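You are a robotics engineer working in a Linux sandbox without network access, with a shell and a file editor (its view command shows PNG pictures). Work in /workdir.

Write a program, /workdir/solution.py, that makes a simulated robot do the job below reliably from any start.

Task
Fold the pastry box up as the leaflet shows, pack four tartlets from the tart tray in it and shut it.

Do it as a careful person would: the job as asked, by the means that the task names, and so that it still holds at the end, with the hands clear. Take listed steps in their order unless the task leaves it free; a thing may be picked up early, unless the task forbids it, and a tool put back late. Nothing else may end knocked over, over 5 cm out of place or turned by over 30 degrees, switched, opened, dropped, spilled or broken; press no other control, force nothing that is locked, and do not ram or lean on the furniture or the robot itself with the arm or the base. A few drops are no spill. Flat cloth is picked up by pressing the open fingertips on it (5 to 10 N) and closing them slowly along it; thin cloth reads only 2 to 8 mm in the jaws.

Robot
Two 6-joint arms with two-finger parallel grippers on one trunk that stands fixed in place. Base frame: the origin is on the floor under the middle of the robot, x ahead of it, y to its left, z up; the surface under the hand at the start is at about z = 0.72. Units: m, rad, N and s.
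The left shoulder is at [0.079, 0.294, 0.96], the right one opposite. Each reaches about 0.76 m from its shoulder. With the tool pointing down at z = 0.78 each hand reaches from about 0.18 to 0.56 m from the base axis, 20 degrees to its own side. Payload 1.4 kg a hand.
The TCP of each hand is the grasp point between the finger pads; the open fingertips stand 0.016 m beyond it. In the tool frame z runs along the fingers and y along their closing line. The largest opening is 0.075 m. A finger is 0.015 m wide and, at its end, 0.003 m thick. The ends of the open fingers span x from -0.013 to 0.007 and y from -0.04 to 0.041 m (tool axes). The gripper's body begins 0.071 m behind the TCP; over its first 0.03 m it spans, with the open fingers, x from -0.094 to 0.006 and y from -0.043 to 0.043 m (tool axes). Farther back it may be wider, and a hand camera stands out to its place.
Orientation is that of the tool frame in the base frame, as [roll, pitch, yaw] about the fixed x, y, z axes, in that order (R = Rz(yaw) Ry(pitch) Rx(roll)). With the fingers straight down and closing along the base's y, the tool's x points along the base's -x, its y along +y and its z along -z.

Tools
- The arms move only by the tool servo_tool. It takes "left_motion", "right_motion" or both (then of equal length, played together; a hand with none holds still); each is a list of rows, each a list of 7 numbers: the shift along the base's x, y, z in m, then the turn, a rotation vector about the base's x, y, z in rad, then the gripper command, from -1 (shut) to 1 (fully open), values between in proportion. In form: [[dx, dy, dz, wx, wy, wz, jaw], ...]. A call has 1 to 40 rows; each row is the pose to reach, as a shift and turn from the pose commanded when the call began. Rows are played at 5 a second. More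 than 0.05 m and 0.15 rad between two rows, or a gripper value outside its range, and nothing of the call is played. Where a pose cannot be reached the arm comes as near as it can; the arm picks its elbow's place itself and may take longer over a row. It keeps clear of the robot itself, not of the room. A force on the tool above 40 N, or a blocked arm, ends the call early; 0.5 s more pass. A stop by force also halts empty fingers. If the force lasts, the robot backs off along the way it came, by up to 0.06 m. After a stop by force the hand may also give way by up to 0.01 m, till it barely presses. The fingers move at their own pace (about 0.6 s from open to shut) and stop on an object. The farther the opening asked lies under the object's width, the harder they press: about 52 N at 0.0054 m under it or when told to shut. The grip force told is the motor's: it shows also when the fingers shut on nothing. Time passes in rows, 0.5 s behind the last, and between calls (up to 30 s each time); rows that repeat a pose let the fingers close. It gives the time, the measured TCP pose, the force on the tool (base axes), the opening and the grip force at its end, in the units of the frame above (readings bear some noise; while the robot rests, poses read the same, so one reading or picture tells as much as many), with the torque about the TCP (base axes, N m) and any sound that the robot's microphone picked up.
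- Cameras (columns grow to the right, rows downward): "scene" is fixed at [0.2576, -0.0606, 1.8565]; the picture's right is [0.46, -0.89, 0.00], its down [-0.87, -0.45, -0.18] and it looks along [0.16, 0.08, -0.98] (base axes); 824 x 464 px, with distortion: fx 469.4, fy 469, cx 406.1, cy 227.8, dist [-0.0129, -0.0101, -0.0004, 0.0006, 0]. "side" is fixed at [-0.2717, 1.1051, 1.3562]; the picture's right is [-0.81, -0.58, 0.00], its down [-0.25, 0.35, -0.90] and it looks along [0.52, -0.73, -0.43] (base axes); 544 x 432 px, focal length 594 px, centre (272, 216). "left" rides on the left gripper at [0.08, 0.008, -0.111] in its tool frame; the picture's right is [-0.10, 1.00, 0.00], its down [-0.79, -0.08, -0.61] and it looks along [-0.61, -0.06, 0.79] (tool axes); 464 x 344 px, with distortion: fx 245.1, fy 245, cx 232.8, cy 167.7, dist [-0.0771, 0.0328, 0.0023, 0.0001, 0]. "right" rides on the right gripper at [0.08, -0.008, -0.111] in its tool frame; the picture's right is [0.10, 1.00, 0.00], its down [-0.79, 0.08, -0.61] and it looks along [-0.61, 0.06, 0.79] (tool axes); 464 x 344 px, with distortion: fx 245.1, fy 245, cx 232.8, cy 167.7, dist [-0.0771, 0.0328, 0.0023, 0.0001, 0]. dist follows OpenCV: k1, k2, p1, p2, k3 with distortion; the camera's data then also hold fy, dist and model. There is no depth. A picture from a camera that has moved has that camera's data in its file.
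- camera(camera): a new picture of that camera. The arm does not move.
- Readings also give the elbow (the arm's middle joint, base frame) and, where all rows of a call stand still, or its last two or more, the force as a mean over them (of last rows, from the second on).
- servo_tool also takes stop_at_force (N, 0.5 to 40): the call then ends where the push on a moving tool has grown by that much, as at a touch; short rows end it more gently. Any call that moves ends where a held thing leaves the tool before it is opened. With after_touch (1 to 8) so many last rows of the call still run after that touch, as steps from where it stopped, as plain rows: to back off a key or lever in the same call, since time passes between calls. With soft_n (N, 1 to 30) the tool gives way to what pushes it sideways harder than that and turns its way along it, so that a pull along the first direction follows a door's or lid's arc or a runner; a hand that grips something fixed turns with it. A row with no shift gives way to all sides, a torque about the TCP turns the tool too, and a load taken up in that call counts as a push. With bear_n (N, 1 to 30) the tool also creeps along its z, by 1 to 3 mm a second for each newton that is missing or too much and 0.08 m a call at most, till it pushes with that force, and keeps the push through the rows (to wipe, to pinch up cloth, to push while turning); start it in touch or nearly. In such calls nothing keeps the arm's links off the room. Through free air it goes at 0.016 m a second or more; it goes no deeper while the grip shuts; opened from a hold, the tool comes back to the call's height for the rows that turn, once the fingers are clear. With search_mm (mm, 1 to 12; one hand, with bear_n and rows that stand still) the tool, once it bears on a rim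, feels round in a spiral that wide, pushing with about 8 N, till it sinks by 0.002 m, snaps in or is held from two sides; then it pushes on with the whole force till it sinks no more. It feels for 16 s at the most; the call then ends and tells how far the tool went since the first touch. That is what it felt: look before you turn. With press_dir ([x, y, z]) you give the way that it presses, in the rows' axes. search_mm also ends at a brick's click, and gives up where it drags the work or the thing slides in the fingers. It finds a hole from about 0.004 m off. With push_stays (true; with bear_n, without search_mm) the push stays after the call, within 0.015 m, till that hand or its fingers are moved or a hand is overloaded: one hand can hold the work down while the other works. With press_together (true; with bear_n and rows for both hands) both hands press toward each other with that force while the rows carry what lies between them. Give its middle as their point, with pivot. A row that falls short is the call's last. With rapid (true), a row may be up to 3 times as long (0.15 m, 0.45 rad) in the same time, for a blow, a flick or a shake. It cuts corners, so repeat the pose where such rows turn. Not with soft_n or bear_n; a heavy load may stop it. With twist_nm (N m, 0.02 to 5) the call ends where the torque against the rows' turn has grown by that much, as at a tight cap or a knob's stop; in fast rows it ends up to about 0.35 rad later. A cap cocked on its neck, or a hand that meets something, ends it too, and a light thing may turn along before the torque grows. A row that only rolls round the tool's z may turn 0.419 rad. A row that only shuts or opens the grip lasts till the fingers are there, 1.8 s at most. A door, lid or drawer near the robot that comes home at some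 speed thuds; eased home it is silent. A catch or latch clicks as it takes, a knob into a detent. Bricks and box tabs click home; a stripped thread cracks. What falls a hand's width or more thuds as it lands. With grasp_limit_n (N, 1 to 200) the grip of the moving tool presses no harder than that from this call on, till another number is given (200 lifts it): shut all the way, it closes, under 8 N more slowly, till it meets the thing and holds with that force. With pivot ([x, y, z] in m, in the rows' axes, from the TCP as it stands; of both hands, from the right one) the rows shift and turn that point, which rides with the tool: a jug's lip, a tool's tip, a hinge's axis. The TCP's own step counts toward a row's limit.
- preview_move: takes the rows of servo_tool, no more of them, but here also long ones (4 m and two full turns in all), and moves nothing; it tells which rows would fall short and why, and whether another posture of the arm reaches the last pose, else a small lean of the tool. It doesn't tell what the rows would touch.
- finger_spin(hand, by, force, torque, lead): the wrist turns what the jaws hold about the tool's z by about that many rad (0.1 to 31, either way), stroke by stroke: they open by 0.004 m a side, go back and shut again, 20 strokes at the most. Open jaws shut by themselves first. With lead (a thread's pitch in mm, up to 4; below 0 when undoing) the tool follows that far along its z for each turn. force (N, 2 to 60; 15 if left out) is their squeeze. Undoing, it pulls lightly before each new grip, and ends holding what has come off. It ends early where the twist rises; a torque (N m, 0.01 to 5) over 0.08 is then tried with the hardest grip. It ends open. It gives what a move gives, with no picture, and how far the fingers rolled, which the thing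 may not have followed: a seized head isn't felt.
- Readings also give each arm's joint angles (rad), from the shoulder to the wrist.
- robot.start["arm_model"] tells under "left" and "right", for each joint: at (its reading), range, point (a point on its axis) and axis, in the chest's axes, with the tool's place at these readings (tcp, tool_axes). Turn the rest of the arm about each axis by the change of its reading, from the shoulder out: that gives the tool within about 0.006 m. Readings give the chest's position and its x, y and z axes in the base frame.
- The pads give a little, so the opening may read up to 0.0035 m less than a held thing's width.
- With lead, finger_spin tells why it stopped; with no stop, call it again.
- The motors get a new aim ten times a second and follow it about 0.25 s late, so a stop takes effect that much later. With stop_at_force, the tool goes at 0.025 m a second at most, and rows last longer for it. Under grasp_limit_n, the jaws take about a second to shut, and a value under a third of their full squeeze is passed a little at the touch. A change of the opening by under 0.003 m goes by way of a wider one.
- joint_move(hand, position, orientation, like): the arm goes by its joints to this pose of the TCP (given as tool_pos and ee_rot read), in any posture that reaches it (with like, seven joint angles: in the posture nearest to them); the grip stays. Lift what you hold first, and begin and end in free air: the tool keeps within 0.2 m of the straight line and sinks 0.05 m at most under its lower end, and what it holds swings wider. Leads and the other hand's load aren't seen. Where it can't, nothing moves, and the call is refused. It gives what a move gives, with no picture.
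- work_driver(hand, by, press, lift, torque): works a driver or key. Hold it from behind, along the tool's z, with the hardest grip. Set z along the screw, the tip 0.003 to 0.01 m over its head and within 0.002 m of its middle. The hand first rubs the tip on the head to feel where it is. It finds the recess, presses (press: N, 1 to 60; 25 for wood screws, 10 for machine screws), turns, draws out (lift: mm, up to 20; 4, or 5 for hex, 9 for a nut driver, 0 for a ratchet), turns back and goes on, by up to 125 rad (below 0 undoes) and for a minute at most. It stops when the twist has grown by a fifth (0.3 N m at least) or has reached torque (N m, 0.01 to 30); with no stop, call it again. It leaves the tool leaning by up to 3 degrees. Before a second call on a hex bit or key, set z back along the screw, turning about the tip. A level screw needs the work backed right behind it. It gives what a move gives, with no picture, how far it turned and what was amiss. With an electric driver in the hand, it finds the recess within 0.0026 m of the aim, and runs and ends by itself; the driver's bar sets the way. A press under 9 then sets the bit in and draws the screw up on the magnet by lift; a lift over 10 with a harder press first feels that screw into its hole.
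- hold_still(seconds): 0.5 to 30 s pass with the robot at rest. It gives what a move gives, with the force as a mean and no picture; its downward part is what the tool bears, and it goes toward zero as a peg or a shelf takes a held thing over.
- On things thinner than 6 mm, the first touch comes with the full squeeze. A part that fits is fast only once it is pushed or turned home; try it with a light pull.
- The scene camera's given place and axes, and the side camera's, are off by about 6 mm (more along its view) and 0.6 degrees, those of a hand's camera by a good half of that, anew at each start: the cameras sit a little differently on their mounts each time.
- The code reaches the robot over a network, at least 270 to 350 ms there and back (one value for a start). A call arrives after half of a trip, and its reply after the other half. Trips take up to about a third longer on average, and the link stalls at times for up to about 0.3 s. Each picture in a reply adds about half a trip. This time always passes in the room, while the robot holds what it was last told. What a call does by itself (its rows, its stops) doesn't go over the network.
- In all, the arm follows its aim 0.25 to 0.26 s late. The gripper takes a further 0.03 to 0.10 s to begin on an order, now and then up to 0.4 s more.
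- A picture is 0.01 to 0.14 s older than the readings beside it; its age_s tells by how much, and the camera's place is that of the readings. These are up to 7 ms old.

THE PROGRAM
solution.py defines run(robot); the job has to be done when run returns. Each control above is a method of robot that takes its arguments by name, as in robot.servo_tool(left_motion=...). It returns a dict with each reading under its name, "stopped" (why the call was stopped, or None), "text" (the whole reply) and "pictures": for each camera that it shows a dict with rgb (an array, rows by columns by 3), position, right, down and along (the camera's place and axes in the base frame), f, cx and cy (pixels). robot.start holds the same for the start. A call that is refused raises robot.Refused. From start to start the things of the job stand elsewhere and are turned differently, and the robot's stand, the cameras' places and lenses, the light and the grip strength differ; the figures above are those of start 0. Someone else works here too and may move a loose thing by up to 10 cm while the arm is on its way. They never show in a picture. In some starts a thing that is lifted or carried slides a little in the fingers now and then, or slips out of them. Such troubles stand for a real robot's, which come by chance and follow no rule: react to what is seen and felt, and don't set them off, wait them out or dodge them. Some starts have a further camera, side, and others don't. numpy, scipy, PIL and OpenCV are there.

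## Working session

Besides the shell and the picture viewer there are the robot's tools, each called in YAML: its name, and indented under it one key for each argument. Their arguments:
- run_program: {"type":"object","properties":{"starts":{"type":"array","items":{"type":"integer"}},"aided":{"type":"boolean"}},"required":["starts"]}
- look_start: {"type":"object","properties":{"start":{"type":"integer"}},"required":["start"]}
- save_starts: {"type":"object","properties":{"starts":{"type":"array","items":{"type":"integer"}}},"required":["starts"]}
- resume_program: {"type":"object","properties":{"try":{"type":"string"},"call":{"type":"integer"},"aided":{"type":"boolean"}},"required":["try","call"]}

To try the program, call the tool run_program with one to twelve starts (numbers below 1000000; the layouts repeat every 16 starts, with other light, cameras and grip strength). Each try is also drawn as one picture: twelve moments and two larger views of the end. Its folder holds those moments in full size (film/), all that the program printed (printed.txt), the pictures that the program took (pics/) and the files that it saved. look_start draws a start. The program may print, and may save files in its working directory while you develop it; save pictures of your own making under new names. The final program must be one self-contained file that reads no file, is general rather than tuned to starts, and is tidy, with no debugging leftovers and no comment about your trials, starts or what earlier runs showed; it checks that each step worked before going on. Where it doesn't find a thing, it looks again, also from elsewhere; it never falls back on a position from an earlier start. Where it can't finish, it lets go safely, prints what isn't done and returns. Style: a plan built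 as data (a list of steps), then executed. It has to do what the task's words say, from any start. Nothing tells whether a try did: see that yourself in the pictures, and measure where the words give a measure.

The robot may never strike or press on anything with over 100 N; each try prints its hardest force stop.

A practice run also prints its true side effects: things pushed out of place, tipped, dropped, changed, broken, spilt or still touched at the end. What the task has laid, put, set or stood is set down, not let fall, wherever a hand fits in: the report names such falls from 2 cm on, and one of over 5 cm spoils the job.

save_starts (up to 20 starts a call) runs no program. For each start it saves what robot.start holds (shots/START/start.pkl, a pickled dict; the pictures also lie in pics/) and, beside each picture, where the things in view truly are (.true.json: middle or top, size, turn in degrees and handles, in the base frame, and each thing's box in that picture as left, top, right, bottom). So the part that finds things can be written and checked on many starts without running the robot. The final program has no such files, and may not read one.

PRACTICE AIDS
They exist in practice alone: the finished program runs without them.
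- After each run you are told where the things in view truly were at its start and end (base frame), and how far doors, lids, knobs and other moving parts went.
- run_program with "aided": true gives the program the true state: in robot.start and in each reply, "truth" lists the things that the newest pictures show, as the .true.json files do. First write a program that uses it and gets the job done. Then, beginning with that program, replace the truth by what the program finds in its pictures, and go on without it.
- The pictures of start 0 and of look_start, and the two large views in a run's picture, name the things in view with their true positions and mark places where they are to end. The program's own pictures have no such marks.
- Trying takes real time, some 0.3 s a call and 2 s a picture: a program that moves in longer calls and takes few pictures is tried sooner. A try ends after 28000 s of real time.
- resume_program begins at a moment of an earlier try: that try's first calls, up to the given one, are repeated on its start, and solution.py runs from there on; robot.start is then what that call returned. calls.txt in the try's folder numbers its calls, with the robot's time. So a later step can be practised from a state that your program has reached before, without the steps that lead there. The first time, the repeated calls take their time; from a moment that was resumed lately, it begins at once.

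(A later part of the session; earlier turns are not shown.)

```bash
cd /workdir && sed -n 1,400p steps.py
```

```text
from core import *
from dev import dbg, aid, f0, keepview, true_tart  # DEV


# ------------------------------------------------------------------ the job

KEPT, KEPT_HELD = 0.5, 0.57  # the share of a bend that a crease keeps: at once, and after some seconds
PARKS = {"left": tool([250, 520, 940], 205), "right": tool([250, -520, 940], 155)}
PADS = np.array([-3.0, 0.0, 6.0])
SLOTS = np.array([(x, y) for x in (-33, 33) for y in (-29, 37)])
SEARCH = [(370, -300), (560, -260), (560, -80), (370, -100)]
SHUT_FINGERS = np.r_[finger_points(1, 0), finger_points(-1, 0)]


def kept(peak):
    """The angle to which a crease springs back after it was held at a peak."""
    return 0.66 * max(0, peak - 17)


def other(hand):
    return HANDS[hand == "left"]


def about(point, x=0.0, y=0.0, z=0.0):
    return shift(*point) @ turn(x, y, z) @ shift(*-np.array(point))


def as_leg(leg):
    return Leg(*leg) if isinstance(leg, tuple) else Leg(leg)


def grip(frames, panel, point, back, flip):
    """The tool pose that holds a panel with its fingertips at a point; back is the way from there to the wrist."""
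    T = shift(*point, CARD / 2)
    T[:3, 1], T[:3, 2] = (0, 0, flip), (-cos(back), -sin(back), 0)
    T[:3, 0] = np.cross(T[:3, 1], T[:3, 2])
    return frames[NAMES.index(panel)] @ T @ shift(*-finger(0, 0))


def touch(frames, panel, pose, points, gap=0.0):
    """A tool pose, moved out till some of its points just touch a panel's outer face, and then by a gap."""
    k = NAMES.index(panel)
    out, up = -frames[k, :3, 2], -pose[:3, 2]
    out = unit(out - min(0, out @ up) * up)
    steps = np.arange(-15, 60, 0.5)
    local = apply(inverse(frames[k]), apply(pose, points) + steps[:, None, None] * out)
    within = ((beyond(OUTLINES[k], local) < 0) & (local[..., 2] > 0)).any(1)
    return shift(*(steps[within].max(initial=-15) + gap) * out) @ pose


class Job(Cell):
    """The steps of the job."""

    holder = None
    tray = ()

    def move(self, speed=150, **paths):
        """A stop makes both arms go slack, so a hand that holds the box down presses again after one."""
        done = super().move(speed, **paths)
        if not done and self.holder and self.holder not in paths:
            super().move(80, **{self.holder: [self.goal[self.holder]]})
        return done

    def frames(self, **angles):
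        return panel_frames([angles.get(name, self.belief[name]) for name in CREASES])

    def holder_gap(self, hand, pose):
        """How far a hand at a pose in the room is from the other one, if that is holding the box."""
        if self.holder != other(hand):
            return np.inf
        return arm_gap(hull(hand, pose), hull(self.holder, self.belief.true(self.holder, self.reading(self.holder))))

    def slack(self, hand, path, least=-np.inf):
        """The least margin along a path: to the ends of the arm's range, the trunk, the table and the other hand."""
        margins = []
        for leg in map(as_leg, path):
            pose, aim = self.belief.box() @ leg.pose, self.command(hand, leg)
            margins += [margin(hand, self.belief.read(hand, pose)), margin(hand, aim), trunk_gap(hull(hand, aim)) / 2,
                        ((hull(hand, pose)[:, 2] - RADII)[:-10].min() - TABLE - 6) / 2, self.holder_gap(hand, pose) / 2 - 5]
            if min(margins) < least:
                break
        return min(margins)

    def choose(self, path, options, enough=6, gap=None, place=None):
        """The first option (a hand and more arguments of path) that is well in reach, else the best one.

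        With a place, the path begins where the box is, and is run after the box was carried there.
        """
        most, best, now = -np.inf, None, self.belief
        then = copy.deepcopy(now)
        if place is not None:
            then.expect("box", place, 1)
        for option in options:
            self.belief = then
            slack = self.slack(option[0], path(*option[1:]), most)
            if gap and slack > most:
                slack = min(slack, gap(*option) / 2)
            self.belief = now
            if place is not None and slack > most:
                slack = min(slack, self.slack(option[0], path(*option[1:])[:1]))
            if slack > most:
                most, best = slack, option
            if most >= enough:
                break
        print("choose", *(x if isinstance(x, str) else round(float(x)) for x in best), f"slack {most:.0f}")  # DEV
        return best

    def travel(self, hand, pose, jaw=None, over=80.0, alone=True):
        """Go to a pose through the air, by the joints, with the fingertips above a height on the way."""
        box = self.belief.box()
        if alone and not self.holder:
            self.park(other(hand))

        def raised(T):
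            return shift(z=max(0, over - apply(T, [finger(side, self.jaw[hand]) for side in (1, -1)])[:, 2].min())) @ T

        def in_range(T):
            return np.clip(joints(hand, self.belief.read(hand, box @ T))[0], JOINT_LOW + [4, 4, 25, 4, 4, 4], JOINT_HIGH - 4)

        def posed(q):
            return inverse(box) @ self.belief.true(hand, links(hand, q)[-1])

        def clear(q):
            q = in_range(raised(posed(q)))
            for _ in range(20):
                if self.holder_gap(hand, box @ posed(q)) < 20:
                    q[0] += 2 if hand == "left" else -2
            return posed(q)
        for _ in range(3):
            q0, q1 = (in_range(raised(T)) for T in (self.pose(hand), pose))
            way = [clear(q0 + part * (q1 - q0)) for part in np.linspace(0, 1, 2 + int(abs(q1 - q0).max() / 20))]
            self.trim[hand] *= 0
            self.move(220, **{hand: [*way[:-1], (way[-1], jaw), pose]}, grasp_limit_n=200)
            if np.linalg.norm(self.lag(hand)[:3]) < 20 and np.linalg.norm(self.lag(hand)[3:]) < 8:
                return
            dbg(self, f"short {f0(self.lag(hand))} q {f0(joints(hand, self.reading(hand))[0])} want {f0(q1)}", hand)  # DEV
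            self.aim[hand] = self.reading(hand)
        raise Failed(f"the {hand} hand did not get to its place")

    def park(self, hand):
        if np.linalg.norm((self.reading(hand) - PARKS[hand])[:3, 3]) > 35:
            self.travel(hand, inverse(self.belief.box()) @ PARKS[hand], 75, over=max(80, self.height() + 15), alone=False)

    def inspect(self, hand, **guesses):
        """Look at the box from where a hand is. Creases that may have moved come with guesses of their angles."""
        self.belief.loosen("box", [2, 2, 1] if self.holder else [10, 10, 3])
        view, fits = self.view(hand), []
        guesses = aid(self, view, guesses)  # DEV
        for wide in (False, True):
            for angles in itertools.product(*guesses.values()):
                belief = copy.deepcopy(self.belief)
                for name, angle in zip(guesses, angles):
                    belief.expect(name, angle, 15)
                fits.append((belief.see_box(view, wide), belief))
            share, belief = max(fits, key=lambda fit: fit[0])
            if share > 0.7:
                break
        if share >= 0.5:
            self.belief = belief
        dbg(self, f"see {share:.2f} d{self.drift:.1f} " + " ".join(f"{n} {self.belief[n]:.0f}~{self.belief.spread(n):.0f}" for n in guesses), view=view)  # DEV
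        return share >= 0.5

    def calibrate(self, hand):
        """Look at the flat blank from several sides, to learn how an arm and its camera are off."""
        side, seen = 1 if hand == "left" else -1, []
        for k, (offset, turned) in enumerate([((0, 0, 150), 0), ((0, 60, 100), -55), ((0, -40, 90), 50), ((-20, 40, 50), -10)]):
            at = self.belief.box()[:3, :3].T @ (np.array(offset) * [1, side, 1])

            def path(lean, nearer):
                bearing = self.bearing(hand, at)
                return [self.leaning(hand, at + nearer * np.array([cos(bearing), sin(bearing), 0]), bearing + side * turned, lean)]
            _, *how = self.choose(path, [(hand, lean, nearer) for nearer in (0, 40, -40, 80) for lean in (0, 10, 20, 30)])
            self.travel(hand, path(*how)[0], 75, over=50)
            view = self.view(hand)
            seen.append(any(seen) or self.belief.see_fingers(view, self.opening(hand)))
            share = self.belief.see_box(view, wide=k < 2)
            dbg(self, f"cal {share:.2f} {seen[-1]}", hand, view=view)  # DEV

    def place_blank(self, place):
        for _ in range(4):
            off = self.belief["box"] - place
            if np.hypot(*off[:2]) < 20 and abs(off[2]) < 7:
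                return
            self.drag(shift(*place[:2], TABLE) @ turn(z=place[2]))

    def drag(self, goal):
        """Slide the flat blank to a place with two fingertips pressed on its bottom."""
        def path(lean):
            start = self.leaning(hand, [0, 0, 2], 180 - self.belief["box"][2] / 2 - np.degrees(np.arctan2(goal[1, 0], goal[0, 0])) / 2, lean)
            end = inverse(self.belief.box()) @ goal
            along = unit(end[:3, 3])
            return [shift(z=12) @ start, start, (start, None, (0, 0, -7))] + [
                (between(np.eye(4), end, part) @ start, None, (0, 0, -7) + 3 * along) for part in (0.1, 0.5, 1)]
        hand = "left"
        _, lean = self.choose(path, [(hand, lean) for lean in (0, 10, 20, 30)])
        self.travel(hand, shift(z=50) @ path(lean)[0], 70)
        self.inspect(hand)
        self.move(60, **{hand: path(lean)})
        dbg(self, "dragged", hand)  # DEV
        moved = self.pose(hand) @ inverse(path(lean)[1])
        self.move(100, **{hand: [self.pose(hand), shift(z=70) @ self.pose(hand)]})
        self.carried(moved)
        self.inspect(hand)

    def carried(self, moved):
        """The box has been moved by this much."""
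        box = self.belief.box() @ moved
        yaw = self.belief["box"][2] + np.degrees(np.arctan2(moved[1, 0], moved[0, 0]))
        self.belief.expect("box", [*box[:2, 3], yaw], [15, 15, 8])

    def carry(self, hand, place):
        """Take the box, which a hand is clamping, to a place on the table."""
        self.belief.expect("box", place, [6, 6, 4])
        self.move(90, **{hand: [self.goal[hand]] * 2})

    def clearance(self, hand, pose, frames, names=NAMES):
        """How far the forearm and the hand's body are from the card."""
        box = self.belief.box()
        return (card_gap(box @ frames, hull(hand, box @ pose)[:-10], names) - RADII[:-10]).min()

    def bearing(self, hand, at):
        """The direction from a point of the box to a hand's shoulder."""
        way = apply(inverse(self.belief.box()), shoulder(hand))[:2] - np.array(at[:2])
        return np.degrees(np.arctan2(way[1], way[0]))

    def leaning(self, hand, at, heading, lean, aside=0.0):
        """A tool pose whose top leans toward its own shoulder, or by an angle aside of it."""
        way = self.bearing(hand, at) + aside
        return shift(*at) @ turn(-lean * sin(way), lean * cos(way)) @ tool([0, 0, 0], heading)

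    def hinge(self, name, along=0.0):
        """A frame under a crease, on its parent: x points out over the flat flap, and y along the crease."""
        parent, point, axis, _ = PANELS[name]
        at = np.array(point) + along * np.abs(axis)
        return self.frames()[NAMES.index(parent)] @ shift(*at) @ turn(z=np.degrees(np.arctan2(axis[0], -axis[1])))

    def hover(self, hand, at, height):
        """Bring a hand's camera over a point."""
        def path(lean):
            return [self.leaning(hand, [*at, height], self.bearing(hand, at), lean) @ shift(z=-max(0, lean - 20) * 3)]
        _, lean = self.choose(path, [(hand, lean) for lean in (0, 10, 20, 30, 40, -10, -20)])
        self.travel(hand, path(lean)[0], 75, over=height - 30)

    def survey(self, hand, at, **guesses):
        """Look at the box from above a point of it."""
        self.hover(hand, at, 85)
        return self.inspect(hand, **guesses)

    def pinch_up(self, ear, speed=60, squeeze=16, top=48):
        """Raise a flat ear a little: one finger pins its crease, the other takes its end, and the hand rolls in."""
        length = np.ptp(np.array(PANELS[ear][3])[:, 1])

        def leg(x, z, lean, jaw, press, heading, pitch):
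            inner = finger(-1 if heading == 90 else 1, jaw, -1.5)
            pose = shift(x, 0, z) @ turn(y=-lean) @ tool([0, 0, 0], heading, 0, pitch, inner)
            return Leg(self.hinge(ear, 104 * np.sign(PANELS[ear][3][0][0])) @ pose, jaw, (0, 0, -press), inner)
        hand, *how = self.choose(
            lambda *how: [leg(0, 55, -3, 62, 0, *how), leg(0, 0, -3, 62, 20, *how), leg(2, 0, 48, 44, 12, *how)],
            [(hand, heading, pitch) for pitch in (0, 10, -10, 20, -20) for hand in HANDS for heading in (90, 270)])
        jaw = length + 10
        self.travel(hand, leg(-2, 55, -3, jaw, 0, *how).pose, jaw, over=50)
        self.inspect(hand)
        self.move(**{hand: [leg(-2, 12, -3, jaw, 0, *how)]})
        self.settle(hand)
        self.move(45, **{hand: [leg(-2, 3, -3, jaw, 0, *how), leg(-2, -1, -3, jaw, 20, *how)]})
        self.move(40, **{hand: [leg(0, -1, -3, length, 20, *how)._replace(jaw=0)] * 5}, grasp_limit_n=squeeze)
        dbg(self, "closed", hand)  # DEV
        self.move(speed, **{hand: [leg(-2, -1, lean, length, np.interp(lean, [25, 45], [20, 12]), *how)._replace(jaw=0) for lean in np.linspace(-3, top, 4)[1:]]})
        dbg(self, "rolled", hand)  # DEV
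        self.move(200, **{hand: [leg(-3, 3, top, self.opening(hand) + 6, 0, *how), leg(-8, 8, top, 70, 0, *how)]}, grasp_limit_n=200)
        self.move(120, **{hand: [leg(-30, 35, 38, 75, 0, *how), leg(-30, 60, 0, 75, 0, *how)]})
        self.inspect(hand, **{ear: (0, 25)})

    def lever_up(self, side, ear, place, then):
        """Hold a side by its half-raised ear, take the blank to a place, and turn the side up against the table."""
        s, e = np.sign(PANELS[ear][3][1])

        def held(angle, flip, skew):
            frames = self.frames(**{ear: 58, side: angle})
            return grip(frames, ear, (s * 100, e * 106), e * (90 - s * skew), flip) @ shift(-3, 0, 4)

        def stroke(start, sweep, *how):
            return [held(angle, *how) for angle in np.linspace(start, start + sweep, 6)]

        def options(start, hands, flips):
            return [(hand, start, sweep, flip, start + skew) for sweep in (74, 66, 58, 50, 42, 34) if start + sweep < 108
                    for skew in (15, 5, 25, 10, 20, 0, -10, -20) for hand in hands for flip in flips]
        hand, angle, sweep, flip, skew = self.choose(stroke, options(self.belief[side], HANDS, (1, -1)), 2, place=place)
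        near = held(angle, flip, skew)
        self.travel(hand, shift(0, e * 20, 35) @ near, 40, over=45)
        self.inspect(hand)
        self.settle(hand)
        self.move(60, **{hand: [shift(0, e * 20, -3) @ near, (shift(0, e * 6, -3) @ near, 14), (near, 0), near]})
        dbg(self, "clamped", hand)  # DEV
        if self.holds(hand):
            self.carry(hand, place)
        for strokes in range(1, 5):
            if not self.holds(hand):
                break
            self.move(90, **{hand: stroke(angle, sweep, flip, skew)[1:]})
            self.wait(2)
            dbg(self, "turned", hand)  # DEV
            angle = 0.53 * (angle + sweep)
            back = held(angle, flip, skew)
            self.move(100, **{hand: [back]})
            if angle > 46 or strokes == 4:
                if self.holds(hand):
                    self.carry(hand, then)
                break
            _, _, sweep, _, skew = self.choose(stroke, options(angle, [hand], [flip]), 2)
            again = held(angle, flip, skew)
            self.move(100, **{hand: [(back, 9), back, again, again, (again, 0), again]})
            dbg(self, "again", hand)  # DEV
        back = self.goal[hand].pose
        self.move(100, **{hand: [(back, 20), back, back @ shift(z=-45)]})
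        self.survey(hand, (s * 70, e * 50), **{side: (angle,), ear: (30,)})

    def holds(self, hand):
        """Whether a hand that was told to shut has card between its fingers."""
        return self.opening(hand) > 0.8

    def bend(self, name, peaks, firsts, depth, seconds, place=None):
        """Clamp a raised flap at some depth from its crease, turn it to a peak and hold it there to take a set."""
        _, point, axis, _ = PANELS[name]
        out, start = np.degrees(np.arctan2(axis[0], -axis[1])), self.belief[name]

        def held(angle, flip, pitch, along):
            at = point + depth * np.array([cos(out), sin(out)]) + along * np.array(axis)
            return grip(self.frames(**{name: angle}), name, at, out + pitch, flip) @ shift(-2)

        def path(peak, first, *how):
            near = held(first, *how)
            wide = near @ shift(y=-how[0] * 18 * sin(first - start))
            return [(wide @ shift(z=-45), 46), (wide, 46), (near, 0), near] + [
                held(angle, *how) for angle in np.linspace(first, peak, 5)[1:]]
        hand, peak, *how = self.choose(path, [
            (hand, peak, max(start, first), flip, pitch, along) for peak in peaks for first in firsts
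            for pitch in (0, 15, -15, 30, -30, 45, -45) for along in (0, -40, 40) for hand in HANDS for flip in (1, -1)], 2)
        self.travel(hand, path(peak, *how)[0][0], 46, over=50)
        self.inspect(hand)
        legs = path(peak, *how)
        self.move(60, **{hand: legs[:4]})
        dbg(self, "clamped", hand)  # DEV
        self.move(80, **{hand: legs[4:]})
        self.wait(seconds)
        dbg(self, "turned", hand)  # DEV
        rest = held(kept(peak), *how[1:])
        self.move(100, **{hand: [held((peak + kept(peak)) / 2, *how[1:]), rest]})
        if place is not None:
            self.carry(hand, place)
        self.move(100, **{hand: [(rest, 30), rest, rest @ shift(z=-70 + depth)]})
        self.inspect(hand, **{name: (kept(peak),)})

    def wait(self, seconds):
        self.reply = self.robot.hold_still(seconds=seconds)

    def hold(self, hand, at, force=14):
        """Pin the bottom of the box with shut fingers."""
        def path(heading, lean, aside):
            pose = self.leaning(hand, [*at, CARD][:3], heading, lean, aside)
            return [Leg(shift(z=60) @ pose, 0), shift(z=3) @ pose, Leg(pose, 0, (0, 0, -force))]
        own = (90 if hand == "left" else 270) - self.belief["box"][2]
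        aside = (own - self.bearing(hand, at) + 180) % 360 - 180
        _, *how = self.choose(path, [(hand, own + (90 if hand == "left" else -90), lean, part * aside)
                                     for lean in (30, 38, 45) for part in (1, 0.5, 0)])
        self.travel(hand, path(*how)[0].pose, 0)
        self.inspect(hand)
        self.move(80, **{hand: path(*how)[1:]})
        self.holder = hand
        dbg(self, "pinned", hand)  # DEV

    def hold_front(self, place, hand="right"):
        """Clamp the locked front wall, take the box to a place, and hold it down there."""
        def path(x, pitch, flip):
            pose = shift(y=3.5) @ grip(self.frames(), "FW", (x, -110), pitch - 90, flip) @ shift(-2)
            return [(shift(z=55) @ pose, 30), (pose, 30), (pose, 0), pose, Leg(about(pose[:3, 3], x=-3) @ pose, 0, (0, 0, -6))]
        _, *how = self.choose(path, [(hand, x, pitch, flip) for pitch in (0, -15, -30) for x in (0, -25) for flip in (1, -1)],
                              place=place)
        self.travel(hand, *path(*how)[0], over=70)
        self.inspect(hand)
        self.settle(hand)
        self.move(60, **{hand: path(*how)[1:4]}, grasp_limit_n=25)
        dbg(self, "clamped", hand)  # DEV
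        self.move(60, **{hand: path(*how)[4:]})
        self.holder = hand
        self.present(place)

    def present(self, place):
        """The hand that holds the front wall takes the box to a place."""
        hand, pressing = self.holder, self.goal[self.holder]
        self.park(other(hand))
        self.move(60, **{hand: [pressing.pose]})
        self.carry(hand, place)
        self.settle(hand)
        self.move(60, **{hand: [pressing]})
        dbg(self, "holding", hand)  # DEV

    def let_go(self):
        hand, self.holder = self.holder, None
        pose, jaw = self.goal[hand].pose, 26 * self.holds(hand)
```

```bash
cd /workdir && sed -n 400,780p steps.py
```

```text
        pose, jaw = self.goal[hand].pose, 26 * self.holds(hand)
        self.move(80, **{hand: [pose, (pose, jaw), pose, shift(z=70) @ pose]})

    def sweep(self, hand, name, place, options, peak, force, seconds, gap):
        """Push a flap round its crease with a finger, and hold it there so that it takes a set.

        place(angle, gap, *option) is the leg that brings the finger to the flap, or near it, at that angle.
        """
        def path(*how):
            def pressing(angle):
                push = force * max(angle - start + 20, KEPT * angle) / 70
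                return place(angle, 0, *how)._replace(push=push * self.frames(**{name: angle})[NAMES.index(name)][:3, 2])

            def above(leg):
                return leg._replace(pose=shift(z=55 - apply(leg.pose, leg.point)[2]) @ leg.pose)
            start = self.belief[name]
            first, last = place(start, 11, *how), place(KEPT_HELD * peak, 10, *how)
            back = [place(angle, 0, *how) for angle in np.linspace(peak, KEPT_HELD * peak, 4)[1:]]
            return [above(first), first, *map(pressing, np.linspace(start, peak, 2 + int((peak - start) / 15)))], [
                *back, last, above(last)]
        _, *how = self.choose(lambda *how: path(*how)[0], [(hand, *option) for option in options], 5, lambda _, *how: gap(path(*how)[0]))
        self.travel(hand, *path(*how)[0][0][:2], over=55)
        self.inspect(hand)
        there, back = path(*how)
        self.move(90, **{hand: there[:2]})
        self.move(50, **{hand: there[2:]})
        dbg(self, "swept", hand)  # DEV
        self.settle(hand, within=2)
        self.wait(seconds)
        dbg(self, "held", hand)  # DEV
        self.move(120, **{hand: back})
        self.inspect(hand, **{name: (KEPT_HELD * peak,)})

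    def fold_ear(self, hand, ear, goal):
        s, e = np.sign(PANELS[ear][3][1])

        def place(angle, gap, heading, lean):
            frames = self.frames(**{ear: angle})
            at = apply(frames[NAMES.index(ear)], (s * 98, e * 117, 0))
            return Leg(touch(frames, ear, self.leaning(hand, [*at[:2], 16], heading + s * e * (angle - 70) / 2, lean), SHUT_FINGERS, gap), 0)

        def gap(legs):
            return min(card_gap(self.frames(), apply(leg.pose, SHUT_FINGERS), [PANELS[ear][0]]).min() for leg in legs[2:]) - 6
        toward = np.degrees(np.arctan2(-e * cos(70), s * sin(70)))
        options = [(toward + turned, lean) for lean in (0, 10, 20, 30) for turned in (0, 25, -25, 50, -50, 75, -75, 100, -100)]
        self.sweep(hand, ear, place, options, goal / KEPT_HELD, 1.3, 4, gap)

    def tip_over(self, wall, place):
        """Clamp a side and tip the box over the crease of its front or back wall, so that the table bends the wall."""
        e = np.sign(PANELS[wall][1][1])

        def tipped(angle):
            return about((0, e * 86.5, CARD / 2), x=-e * angle)

        def path(peak, side, flip, pitch, y):
            s = np.sign(PANELS[side][1][0])
            near = grip(self.frames(), side, (s * 93, y), 90 - s * (90 + pitch), flip) @ shift(-2)
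            return [(shift(z=45) @ near, 30), (near, 30), (near, 0), near] + [
                Leg(tipped(angle) @ near, 0, (0, 0, -5 * angle / peak)) for angle in np.linspace(0, peak, 6)[1:]]

        def gap(hand, peak, *how):
            return min(self.clearance(hand, leg.pose, tipped(angle) @ self.frames(**{wall: angle}))
                       for leg, angle in zip(path(peak, *how)[4:], np.linspace(0, peak, 6)[1:]))
        hand, *how = self.choose(path, [(hand, peak, side, flip, -e * pitch, -e * y) for peak in (80, 72, 64, 56) for y in (0, 50)
                                        for pitch in (30, 15, 0) for side in ("LS", "RS") for hand in HANDS for flip in (1, -1)], 2, gap, place)
        self.travel(hand, path(*how)[0][0], 30, over=50)
        self.inspect(hand)
        legs = path(*how)
        self.move(60, **{hand: legs[:4]})
        dbg(self, "clamped", hand)  # DEV
        self.carry(hand, place)
        self.move(80, **{hand: legs[4:]})
        self.wait(5)
        dbg(self, "tipped", hand)  # DEV
        self.move(80, **{hand: legs[:2:-1]})
        dbg(self, "back", hand)  # DEV
        self.move(100, **{hand: [legs[1], legs[1], legs[0]]})
        self.inspect(hand, **{wall: (kept(how[0] - 15),)})

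    def curl_front(self, crease, depth, peaks):
        """Clamp the inner wall at some depth from a crease, and bend that crease, with the front wall on the table."""
        y = PANELS[crease][1][1] - depth

        def shape(angle, wall):
            return self.frames(**{"FW": wall, "WT": 2, "IW": 2, crease: angle - wall - 2})

        def held(angle, wall, x, pitch, flip):
            return grip(shape(angle, wall), "IW", (x, y), pitch - 90, flip) @ shift(-2)

        def turning(peak, ahead):
            wall = self.belief["FW"]
            return [(angle, np.interp(angle, [wall + 15, 75], [wall, 0])) for angle in np.linspace(wall + ahead, peak, 7)]

        def path(peak, ahead, *how):
            near = held(*turning(peak, ahead)[0], *how)
            flap = grip(self.frames(), "IW", (how[0], y), -90, 1)
            wide = shift(*apply(flap, finger(0, 0)) - apply(near, finger(0, 0))) @ near
            return [(wide @ shift(z=-60), 30), (wide, 30), (wide, 0), near] + [
                Leg(held(angle, wall, *how), 0, (0, 0, -np.interp(angle, [45, 90], [0, 7]))) for angle, wall in turning(peak, ahead)[1:]]

        def gap(hand, peak, ahead, *how):
            pose, walls = held(peak, 0, *how), ["RS", "LS", "RFE", "LFE"]
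            return min(card_gap(self.frames(), apply(pose, SHUT_FINGERS), walls).min(), self.clearance(hand, pose, self.frames(), walls))
        hand, peak, ahead, *how = self.choose(path, [
            (hand, peak, ahead, x, pitch, flip) for peak in peaks for ahead in (0, 10, 20)
            for pitch, x in ((0, -10), (0, 10), (-15, 0), (15, 0), (-30, 12), (30, -12), (-40, 20), (40, -20))
            for hand in HANDS for flip in (1, -1)], 2, gap)
        self.travel(hand, path(peak, ahead, *how)[0][0], 30, over=70)
        self.inspect(hand)
        legs = path(peak, ahead, *how)
        self.move(60, **{hand: legs[:2]})
        self.settle(hand, within=0.8)
        dbg(self, "around", hand)  # DEV
        self.move(60, **{hand: legs[2:4]})
        dbg(self, "clamped", hand)  # DEV
        self.move(80, **{hand: legs[4:]})
        dbg(self, "turned", hand)  # DEV
        self.wait(6)
        dbg(self, "held", hand)  # DEV
        rest = held(kept(peak) + 25, 25, *how)
        self.move(80, **{hand: [held(peak - 15, 5, *how), rest]})
        dbg(self, "back", hand)  # DEV
        self.move(100, **{hand: [(rest, 24), rest, rest @ shift(z=-60)]})
        self.inspect(hand, FW=(15,), **{crease: (kept(peak),)})

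    def lock_front(self, hand):
        """Raise the front wall with one finger, tip its curled end over the ears with the other, and squeeze it home."""
        def leg(y, z, lean, jaw, push, heading, pitch):
            tip = finger(-1 if heading == 180 else 1, jaw, -1.5)
            return Leg(shift(0, y, z) @ turn(x=lean) @ tool([0, 0, 0], heading, 0, pitch, tip), jaw, (0, *push), tip)

        def behind(angle):
            wall = self.frames(FW=angle)[NAMES.index("FW")]
            at = apply(wall, (0, -124.5, 0)) + (0, 5.4, -5.9) if angle < 48 else apply(wall, (0, -116.5, 0))
            return at[1], max(4, at[2])

        def paths(*how):
            start = self.belief["FW"]
            y, z = behind(start)
            rising = [(*behind(a), 42, 62, (a - start) / 22 * np.array([sin(a), cos(a)])) for a in np.linspace(start, 84, 8)]
            return [[leg(*row, *how) for row in rows] for rows in [
                [(y - 62, z + 60, 42, 62, (0, 0))], [(y - 9, z, 42, 62, (0, 0))], rising[:4], rising[4:],
                [(-91, 31, 56, 62, (3, 0)), (-91, 31, 56, 42, (3, 0)), (-91, 31, 40, 38, (1, -3))], [(-91, 31, 22, 33, (-1.5, -7))],
                [(-91, 30, 5, 30, (-2.5, -9))]]]
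        _, *how = self.choose(lambda *how: sum(paths(*how), []), [
            (hand, heading, pitch) for pitch in (0, 10, -10, 20, -20, 30, -30) for heading in (180, 0)], 4)
        self.travel(hand, paths(*how)[0][0].pose, 62, over=75)
        self.inspect(hand)
        for k, (*legs, step) in enumerate(paths(*how)[1:]):
            self.move(50, **{hand: [*legs, step]})
            if k == 2:
                self.wait(8)
            self.settle(hand, within=2, limit=20)
            dbg(self, f"aim {f0(apply(step.pose, step.point)[1:])} has {f0(apply(self.pose(hand), step.point))}", hand)  # DEV
        for press in (7, 10, 13, 16, 19, 22):
            low = apply(self.pose(hand), step.point)[2] < 27
            self.trim[hand] *= not low
            step = leg(-90, 5 if low else 26, 0, 28, (0 if low else -1 - press / 8, -press * (0.6 if low else 1)), *how)
            self.move(50, **{hand: [step, step]})
            dbg(self, f"press {press} has {f0(apply(self.pose(hand), step.point))}", hand)  # DEV
            if apply(self.pose(hand), step.point)[2] < 10:
                shut = leg(-88.5, 6, 0, 10, (0, 0), *how)
                self.move(40, **{hand: [shut._replace(jaw=0)] * 4})
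                dbg(self, "squeezed", hand)  # DEV
                self.move(40, **{hand: [shut._replace(jaw=12)] * 3 + [shut._replace(jaw=28)] * 2})
                dbg(self, "opened", hand)  # DEV
                if "click" in self.reply["text"]:
                    break
        self.move(80, **{hand: [leg(-97, 80, 0, 28, (0, 0), *how)]})
        self.inspect(hand, FW=(90,), WT=(85,), IW=(95,))

    def turn_flap(self, name, panel, grips, peaks, aheads=(0,), lifts=((0, 0),), hand="left"):
        """Clamp a panel that stands free, and turn it round a crease to a peak; the lid is lifted or lowered to suit."""
        def shape(angle, lift):
            return self.frames(**{"BW": self.belief["BW"] + lift, name: angle})

        def held(angle, lift, x, y, back, flip):
            return grip(shape(angle, lift), panel, (x, y), back, flip) @ shift(-2)

        def path(peak, ahead, first, last, *how):
            start = self.belief[name]
            near = held(start + ahead, first, *how)
            wide = shift(*apply(held(start, 0, *how), finger(0, 0)) - apply(near, finger(0, 0))) @ near
            return [(wide @ shift(z=-45), 36), (wide, 36), (wide, 0), wide, near] + [
                held(*turned, *how) for turned in np.linspace((start + ahead, first), (peak, last), 7)[1:]]

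        def gap(_, peak, ahead, first, last, *how):
            return 9 if card_gap(shape(peak, last), apply(held(peak, last, *how), SHUT_FINGERS), ["LID"]).min() > -1 else -9
        _, peak, ahead, first, last, *how = self.choose(path, [
            (hand, peak, ahead, *lift, *how) for peak in peaks for ahead in aheads for lift in lifts for how in grips], 3, gap)
        outside = path(peak, ahead, first, last, *how)[0][0]
        self.travel(hand, outside, 36, over=self.height() + 15)
        self.inspect(hand)
        legs = path(peak, ahead, first, last, *how)
        self.move(60, **{hand: legs[:2]})
        self.settle(hand)
        self.move(60, **{hand: [legs[2]] * 2 + legs[3:4]})
        dbg(self, "clamped", hand)  # DEV
        self.move(80, **{hand: legs[4:]})
        dbg(self, "turned", hand)  # DEV
        self.settle(hand, within=2)
        self.wait(10 if peak >= peaks[2] else 3)
        dbg(self, "held", hand)  # DEV
        *back, rest = [held(*turned, *how) for turned in np.linspace((peak, last), (kept(peak), 0), 4)[1:]]
        self.move(100, **{hand: [*back, rest]})
        dbg(self, "back", hand)  # DEV
        self.move(100, **{hand: [(rest, 24), rest, rest @ shift(z=-45)]})
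        self.inspect(hand, **{name: (kept(peak),)})

    def height(self):
        return on_panels(self.frames(), RIM_PANEL, RIM_POINT)[:, 2].max()

    def raise_lid(self):
        self.turn_flap("BW", "TUCK", [(x, 296, 90 + pitch, flip) for pitch in (0, 15, -15, 30) for x in (0, -30, 30)
                                      for flip in (1, -1)], (100, 92, 86), (0, 15))

    def fold_wing(self, wing):
        s = np.sign(PANELS[wing][1][0])
        grips = [(s * 98, 259, 90 - s * out, flip * s) for out, flip in ((30, -1), (15, -1), (45, -1), (45, 1), (60, 1), (0, -1), (-10, -1))]
        self.turn_flap(wing, wing, grips, (100, 96, 92), (0, 15), ((0, 0), (10, 20), (20, 25)))

    def fold_tuck(self):
        self.turn_flap("TUCK", "TUCK", [(x, 299, 90 + pitch, flip) for pitch in (0, 20, -20, 40, -40) for x in (0, -30, 30)
                                        for flip in (1, -1)], (150, 146, 142, 132, 120), (0, 15), ((0, 0), (0, -15), (0, -30), (15, -15)))

    def tartlets(self, camera):
        """The tartlets that a camera sees, in the box frame."""
        view = self.view(camera)
        keepview(self, view)  # DEV
        return [apply(inverse(self.belief.box()), [*at, TABLE])[:2] for at in find_tartlets(view, self.belief.eye(view))]

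    def count_tartlets(self, hand="right"):
        """Find the tartlets that are in the box and those that are not; a hand looks for any that the scene hides."""
        def add(found):
            known.extend([at for at in found if all(np.linalg.norm(at - old) > 40 for old in known)])
        self.park(hand)
        known = self.tartlets("scene")
        for spot in [self.belief["box"][:2], *self.tray, *SEARCH]:
            at = apply(inverse(self.belief.box()), [*spot, TABLE])[:2]
            if len(known) < 4 and all(np.linalg.norm(at - old) > 30 for old in known):
                self.hover(hand, at, 120)
                add(self.tartlets(hand))
        self.packed, self.loose = ([at for at in known if (abs(at).max() < 85) == inside] for inside in (True, False))
        self.tray = [apply(self.belief.box(), [*at, 0])[:2] for at in self.loose]
        print("tartlets", [f0(a) for a in self.packed], [f0(a) for a in self.loose])  # DEV

    def pack(self, hand="right"):
        """Take the farthest tartlet from the tray and set it down in a free corner of the box."""
        def held(at, height, tilt, turned):
            return tool([*at, height], self.bearing(hand, at) + turned, 0, tilt, PADS)

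        def room(pose, opening, others):
            points = apply(pose, np.r_[finger_points(1, opening), finger_points(-1, opening)])
            return min(card_gap(self.frames(), points, CREASES).min(), self.clearance(hand, pose, self.frames()), *(
                np.maximum(np.linalg.norm(points[:, :2] - at, axis=1) - 27, points[:, 2] - 22).min() for at in others))

        def best(at, tilt, opening, others):
            def merit(turned):
                poses = [held(at, height, tilt, turned) for height in (20, 66)]
                return min(self.slack(hand, poses), room(poses[0], opening, others), 6) - abs(turned) / 100
            return max((merit(turned), turned) for turned in range(-90, 91, 15) if abs(turned * tilt) <= 1200)
        self.survey(hand, (0, 0))
        self.count_tartlets()
        home, packed = apply(inverse(self.belief.box()), shoulder(hand))[:2], self.packed
        *others, at = sorted(self.loose, key=lambda at: np.linalg.norm(at - home))
        slot = max((slot for slot in SLOTS if all(np.linalg.norm(slot - at) > 33 for at in packed)), key=lambda at: np.linalg.norm(at - home))
        ways = [(tilt, best(at, tilt, 74, others), best(slot, tilt, 64, packed)) for tilt in range(0, 41, 5)]
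        tilt, (_, pick), (_, put) = max(ways, key=lambda way: min(way[1][0], way[2][0]) - way[0] / 50)
        print("choose", f0(at), f0(slot), tilt, pick, put, [f"{min(w[1][0], w[2][0]):.0f}" for w in ways])  # DEV
        self.travel(hand, held(at, 66, tilt, pick), 75, over=70)
        for _ in range(2):
            near = min(self.tartlets(hand), key=lambda found: np.linalg.norm(found - at), default=at)
            dbg(self, f"tart {f0(near)} was {f0(at)} true {true_tart(self, near)}", hand, pt=PADS)  # DEV
            at, moved = near, np.linalg.norm(near - at)
            if moved < 12:
                break
            self.move(**{hand: [held(at, 66, tilt, pick)] * 2})
        self.move(100, **{hand: [held(at, 42, tilt, pick)]})
        self.settle(hand)
        self.move(50, **{hand: [held(at, 20, tilt, pick)] * 2})
        dbg(self, "around", hand)  # DEV
        self.move(50, **{hand: [(held(at, 20, tilt, pick), 0)] * 8}, grasp_limit_n=6)
        dbg(self, f"gripped {true_tart(self, at)}", hand)  # DEV
        self.move(100, **{hand: [held(at, 66, tilt, pick), held(slot, 66, tilt, put)]})
        self.settle(hand)
        dbg(self, f"over {true_tart(self, slot)}", hand)  # DEV
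        down = held(slot, 19, tilt, put)
        self.move(50, **{hand: [down, Leg(down, None, (0, 0, -1)), Leg(down, None, (0, 0, -1))]})
        self.settle(hand)
        dbg(self, f"down {true_tart(self, slot)}", hand)  # DEV
        self.move(50, **{hand: [(down, 64)] * 4 + [held(slot, 75, tilt, put)]})
        dbg(self, f"left {true_tart(self, slot)}", hand)  # DEV
        self.tartlets(hand)  # DEV

    def lid_at(self, angle, **angles):
        """The panels with the lid pushed on to an angle from the table: the back wall yields first."""
        start = self.belief["BW"] + self.belief["LID"]
        wall = np.interp(angle, [min(start, 105), 110], [self.belief["BW"], 90])
        return self.frames(BW=wall, LID=angle - wall, **angles)

    def push_lid(self, hand="left"):
        """Stand the back wall up by pushing the lid from behind with shut fingers."""
        def leg(angle, gap, heading, pitch):
            frames = self.lid_at(angle)
            lid = frames[NAMES.index("LID")]
            pose = shift(*apply(lid, (0, 268, 0))) @ turn(x=-40) @ tool([0, 0, 0], heading, 0, pitch)
            return Leg(touch(frames, "LID", pose, SHUT_FINGERS, gap), 0, (angle - start) / 90 * lid[:3, 2])

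        def path(*how):
            behind = leg(start, 12, *how)
            return [behind.pose @ shift(z=-45), behind, *(leg(angle, 0, *how) for angle in np.linspace(start, 108, 6))]
        start = self.belief["BW"] + self.belief["LID"]
        _, *how = self.choose(path, [(hand, heading, pitch) for pitch in (0, 10, -10, 20, -20, 30, -30) for heading in (180, 0)], 4)
        self.travel(hand, path(*how)[0], 0, over=self.height() + 15)
        self.move(70, **{hand: path(*how)[1:]})
        self.settle(hand, within=2)
        self.wait(8)
        dbg(self, "pushed", hand)  # DEV
        back = leg(55, 12, *how).pose
        self.move(100, **{hand: [leg(85, 0, *how), leg(65, 0, *how), back, back @ shift(z=-50)]})
        self.survey(hand, (0, 60), BW=(52,), LID=(6,))

    def lower_lid(self):
        """Press both wings in, a hand on each, and carry the lid down between the hands till the wings are inside."""
        def leg(hand, angle, wing, gap, squeeze, turned, lean, fore):
            s, name = (1, "RW") if hand == "left" else (-1, "LW")
            frames = self.lid_at(angle, **{name: wing or self.belief[name]})
            at = apply(frames[NAMES.index(name)], (s * 96.5, 255, -3.5)) + (s * gap, 0, 0)
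            pose = shift(*at) @ turn(y=s * lean) @ turn(x=-s * fore) @ tool([0, 0, 0], 90 + s * (90 + turned))
            return Leg(pose, 0, (-s * squeeze, 0, -np.interp(angle, [70, 90], [0, 1]) * (squeeze > 0)))

        def paths(hand, *how):
            start = self.belief["BW"] + self.belief["LID"]
            near = leg(hand, start, None, 12, 0, *how)
            return [[near._replace(pose=near.pose @ shift(z=-50))], [near]] + [[leg(hand, *row, *how) for row in rows] for rows in [
                [(start, None, 0, 0), (start, 82, 0, 4.5)], [(angle, 86, 0, 5) for angle in np.linspace(start, 120, 5)[1:]],
                [(128, 97, 0, 7.5)], [(137, 97, 0, 7.5), (146, 97, 0, 7.5)], [(154, 92, 0, 6), (161, 90, 0, 4)], [(161, 86, 14, 0)]]]
        hows = {hand: self.choose(lambda *how: sum(paths(hand, *how), []), [
            (hand, turned, lean, fore) for lean in (28, 36) for fore in (15, 30, 0) for turned in (90, 60, 30, 0, -30, -60, -90)], 6)[1:] for hand in HANDS}
        for hand in HANDS:
            self.travel(hand, paths(hand, *hows[hand])[0][0].pose, 0, over=self.height() + 15, alone=hand == "left")
            self.inspect(hand)
        for k, legs in enumerate(zip(*(paths(hand, *hows[hand])[1:] for hand in HANDS))):
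            self.move(50, **dict(zip(HANDS, legs)))
            self.settle(*HANDS, within=1.5, limit=20)
            self.view("scene"); dbg(self, f"lag {f0(self.lag('left')[:3])} / {f0(self.lag('right')[:3])}", *HANDS)  # DEV
        self.trim = {hand: np.zeros(6) for hand in HANDS}
        self.move(**{hand: [self.goal[hand].pose @ shift(z=-60)] for hand in HANDS})
        self.belief.expect("BW", 90, 3)
        self.belief.expect("LID", 70, 5)
        self.survey("left", (0, -20), BW=(90,), LID=(70,), RW=(86,), LW=(86,))

    def shut(self):
        """Steer the lid's flap in behind the front wall with one finger while the other presses the lid down."""
        def leg(angle, y, lean, jaw, force, heading, pitch):
            lid, tip = self.lid_at(angle)[NAMES.index("LID")], finger(1 if heading == 180 else -1, jaw, -1.5)
            pose = shift(*apply(lid, (0, y, 0))) @ turn(x=lean) @ tool([0, 0, 0], heading, 0, pitch, tip)
            return Leg(pose, jaw, force * lid[:3, 2], tip)

        def paths(*how):
            start = self.belief["BW"] + self.belief["LID"]
            near = leg(start, 250, start - 164, 60, 0, *how)
            return [[near._replace(pose=shift(z=45) @ near.pose)], [near]] + [[leg(*row, *how) for row in rows] for rows in [
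                [(162, 250, -2, 60, 1)], [(163, 224, -1, 60, 2)], [(168, 219, 4, 60, 3)], [(174, 214, 10, 60, 4)],
                [(177, 222, -10, 60, 4)], [(179, 255, -10, 4, 5)], [(180, 262, -8, 4, 10)]]]
        hand, *how = self.choose(lambda *how: sum(paths(*how), []), [
            (hand, heading, pitch) for pitch in (0, 10, -10, 20, -20, 30, -30) for hand in HANDS for heading in (180, 0)], 4)
        self.travel(hand, paths(*how)[0][0].pose, 60, over=self.height() + 15)
        self.inspect(hand)
        for k, (*legs, step) in enumerate(paths(*how)[1:]):
            self.move(70, **{hand: [*legs, step]})
            self.settle(hand, within=2, limit=15 if k < 5 else 6)
            self.view("scene"); dbg(self, f"aim {f0(apply(step.pose, step.point)[1:])} has {f0(apply(self.pose(hand), step.point))}", hand)  # DEV
        self.wait(8)
        self.trim[hand] *= 0
        self.move(70, **{hand: [step.pose, shift(z=90) @ step.pose]})
        self.inspect(hand, BW=(90,), LID=(90,))
        self.park(hand)  # DEV
        for _ in range(3):  # DEV
            self.view("scene"); dbg(self, "left alone"); self.wait(15)  # DEV
```

```bash
cd /workdir && cat seg.sh tl.sh; ls runs | tail -5; ls runs/083*/ | head -50; grep -n "== step" runs/083*/all.txt | cut -c1-220
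```

```text
#!/bin/bash
# seg.sh RUN FROM_STEP TO_STEP [width]: the log between two steps of every start of a run
for d in runs/$(printf %03d $((10#$1)))_start*; do echo "--- ${d##*_}"; awk -v a="== step $(($2-1)) " -v b="== step $3 " 'index($0,a)==1{f=1;next} f{print} index($0,b)==1{f=0}' $d/all.txt | sed -E 's/ +/ /g; s/\| box [-0-9]+ [-0-9]+ [-0-9]+ y[-0-9]+ t0//' | grep -E "${PAT:-.}" | cut -c1-${4:-140}; done
#!/bin/bash
# tl.sh [width]: the newest run's log, shortened
d=$(ls -d runs/* | tail -1); sed -E 's/ +/ /g; s/ ('"${DROP:-RBE|LBE}"')-?[0-9]+//g; s/\| box [-0-9]+ [-0-9]+ [-0-9]+ y[-0-9]+ t0//' $d/all.txt | grep -E "${PAT:-.}" | cut -c1-${1:-170}
079_start7
080_start7
081_start7
082_start7
083_start7
all.txt
calls.txt
film
film.png
fit286.png
fit297.png
fit308.png
fit316.png
fit319.png
fit329.png
fit336.png
fit349.png
fit372.png
fit394.png
fit413.png
fit435.png
log.pkl
pics
printed.txt
solution.py
state_0298.pkl
state_0306.pkl
state_0317.pkl
state_0330.pkl
state_0337.pkl
state_0345.pkl
state_0347.pkl
state_0370.pkl
state_0392.pkl
state_0411.pkl
state_0432.pkl
tview351.pkl
tview353.pkl
tview355.pkl
tview369.pkl
tview374.pkl
tview376.pkl
tview378.pkl
tview391.pkl
tview396.pkl
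tview398.pkl
tview400.pkl
tview410.pkl
tview415.pkl
tview417.pkl
tview419.pkl
tview431.pkl
view286.pkl
view297.pkl
view308.pkl
9:== step 25 fold_wing ['RW'] call 298 t700 | box 2 3 1 y0 t0 RS90 LS88 RFE90 LFE90 FW90 WT84 IW96 LID-1 RW57 
11:== step 26 present [] call 306 t714 | box 3 -0 1 y0 t0 RS90 LS88 RFE90 LFE90 LBE84 FW90 WT84 IW96 BW42 
19:== step 27 fold_wing ['LW'] call 317 t746 | box 1 0 1 y-0 t0 RS90 LS88 RFE90 LFE90 FW90 WT84 IW96 LID-1 LW55 
27:== step 28 fold_tuck [] call 330 t783 | box 0 -0 1 y0 t0 RS89 LS88 RFE90 LFE90 FW90 WT84 IW96 LW55 TUCK89 
33:== step 29 push_lid [] call 337 t811 | box 1 1 1 y0 t0 RS89 LS89 RFE90 LFE90 LBE82 FW90 WT84 IW96 BW24 LW55 
35:== step 30 present [] call 345 t824 | box 9 1 1 y-5 t0 RS89 LS89 RFE90 LFE90 RBE80 LBE82 FW90 WT84 IW96 BW24 
36:== step 31 let_go [] call 347 t828 | box 9 -1 1 y-5 t0 RS89 LS89 RFE89 LFE89 RBE80 LBE82 FW89 WT84 IW95 BW24 
48:== step 32 pack [] call 370 t873 | box 2 1 1 y0 t0 RS89 LS89 LFE89 RBE80 LBE82 FW89 WT84 IW95 BW24 
60:== step 33 pack [] call 392 t916 | box 1 2 1 y0 t0 RS89 LS89 LFE89 RBE80 LBE82 FW89 WT84 IW95 BW24 
72:== step 34 pack [] call 411 t956 | box 2 0 1 y0 t0 RS89 LS89 LFE89 RBE80 LBE82 FW89 WT84 IW95 BW24 LW56 
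84:== step 35 pack [] call 432 t998 | box 1 2 1 y0 t0 RS89 LS88 LFE89 RBE80 LBE82 FW89 WT84 IW94 BW24 LW56 
```

```bash
cd /workdir && sed -n '/== step 28/,/== step 31/p' runs/083*/all.txt | cut -c1-260; cat mock.py mk.py
```

```text
== step 28 fold_tuck [] call 330 t783 | box 0 -0 1 y0 t0 RS89 LS88 RFE90 LFE90 FW90 WT84 IW96 LW55 TUCK89 
choose left 180 10 slack 11
333 pushed | l -1.3 45.0 177.4 F 2 -1 -1 w0.0 g40 | box 0 -0 1 y0 t0 RS89 LS89 RFE90 LFE90 RBE80 LBE82 FW90 WT84 IW96 BW24 
choose left 40 slack 10
   no truth for LID
336 see 0.96 d1.0 LID -0~1 | box 1 1 1 y0 t0 RS89 LS89 RFE90 LFE90 LBE82 FW90 WT84 IW96 BW24 LW55 
== step 29 push_lid [] call 337 t811 | box 1 1 1 y0 t0 RS89 LS89 RFE90 LFE90 LBE82 FW90 WT84 IW96 BW24 LW55 
344 holding | r -21.7 -81.6 24.6 F 2 1 10 w10.1 g28 | box 9 1 1 y-5 t0 RS89 LS89 RFE90 LFE90 RBE80 LBE82 FW90 WT84 IW96 BW24 
== step 30 present [] call 345 t824 | box 9 1 1 y-5 t0 RS89 LS89 RFE90 LFE90 RBE80 LBE82 FW90 WT84 IW96 BW24 
== step 31 let_go [] call 347 t828 | box 9 -1 1 y-5 t0 RS89 LS89 RFE89 LFE89 RBE80 LBE82 FW89 WT84 IW95 BW24 
# dry run of solution.py on a kinematic stand-in: python3 mock.py START
import sys,pickle,importlib,os,tempfile
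sys.path.insert(0,'/workdir')
import dev
from core import *
import core
class Mock:
    class Refused(Exception): pass
    def __init__(s,n):
        s.start=pickle.load(open(f'/workdir/shots/{n}/start.pkl','rb'))
        import json,glob
        s.start['truth']=json.load(open(glob.glob(f'/workdir/shots/{n}/pics/*scene*.true.json')[0]))['things']
        c=Cell(s); s.T=dict(c.aim); s.m=c.mounts; s.j={h:75 for h in HANDS}; s.n=0; s.rows=0
    def reply(s):
        r=dict(s.start,stopped=None,text='')
        for h in HANDS:
            r[h+'_tool_pos']=s.T[h][:3,3]/1000; r[h+'_ee_rot']=Rotation.from_matrix(s.T[h][:3,:3]).as_euler('xyz'); r[h+'_gripper_width']=max(1.7,s.j[h])/1000
        return r
    def servo_tool(s,**kw):
        s.n+=1; A=dict(s.T); worst={}
        n=max(len(kw.get(h+'_motion',[])) for h in HANDS); s.rows+=n
        for i in range(n):
            for h in HANDS:
                if h+'_motion' in kw:
                    r=kw[h+'_motion'][i]; T=turn(*np.degrees(r[3:6]))@A[h]; T[:3,3]=A[h][:3,3]+1000*np.array(r[:3]); s.T[h]=T; s.j[h]=(r[6]+1)*37.5
                    worst['reach '+h]=min(worst.get('reach '+h,99),margin(h,T))
                    worst['body '+h]=min(worst.get('body '+h,99),dev.body_gap(h,T,s.j[h]))
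            worst['arms']=min(worst.get('arms',99),dev.arm_gap2(s.T['left'],s.T['right'],s.j['left'],s.j['right'])-8)
        bad={k:round(v) for k,v in worst.items() if v<0}
        if bad:
            import traceback
            ln=[f.lineno for f in traceback.extract_stack() if f.filename.endswith(('solution.py','steps.py'))]
            print('!! line',ln,bad,{h:joints(h,s.T[h])[0].round() for h in HANDS if 'reach '+h in bad},file=sys.stderr)
        return s.reply()
    def hold_still(s,**k): return s.reply()
    def preview_move(s,**k): return dict(text='')
    def camera(s,camera):
        p=dict(s.start['pictures'].get(camera,s.start['pictures']['scene']))
        if camera in HANDS:
            T=s.T[camera]@s.m[camera]; p.update(position=T[:3,3]/1000,right=T[:3,0],down=T[:3,1],along=T[:3,2],rgb=p['rgb']*0+1)
        return dict(pictures={camera:p},stopped=None,text='')
if __name__=='__main__':
    import solution,io,contextlib; dev.SHOW[0]=None
    for n in sys.argv[1:]:
        os.chdir(tempfile.mkdtemp()); m=Mock(int(n))
        buf=io.StringIO()
        with contextlib.redirect_stdout(buf): solution.run(m)
        print('\n'.join(l.split(' | ')[0] for l in buf.getvalue().split('\n') if 'choose' in l))
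        print('start',n,'calls',m.n,'rows',m.rows)
# dry run from a step on: python3 mk.py STEP X0 [angles like BW=50]
import sys,mock,dev,os,tempfile,time
from steps import *
import solution
os.chdir(tempfile.mkdtemp()); dev.SHOW[0]=('choose',)
m=mock.Mock(int(os.environ.get("L",7))); m.start['truth']=[]; j=dev.begin(m,Job); j.x0=float(sys.argv[2])
for n,v in dict(RS=88,LS=88,RFE=90,LFE=90,RBE=82,LBE=82,FW=90,WT=81,IW=98).items(): j.belief.expect(n,v,1)
j.belief.expect('box',(j.x0,165,0),1)
for a in sys.argv[3:]: k,v=a.split('='); j.belief.expect(k,eval(v),1)
t=time.time(); dev.play(j,solution.PLAN,int(sys.argv[1])); print('choose time',time.time()-t,m.n,m.rows)
```

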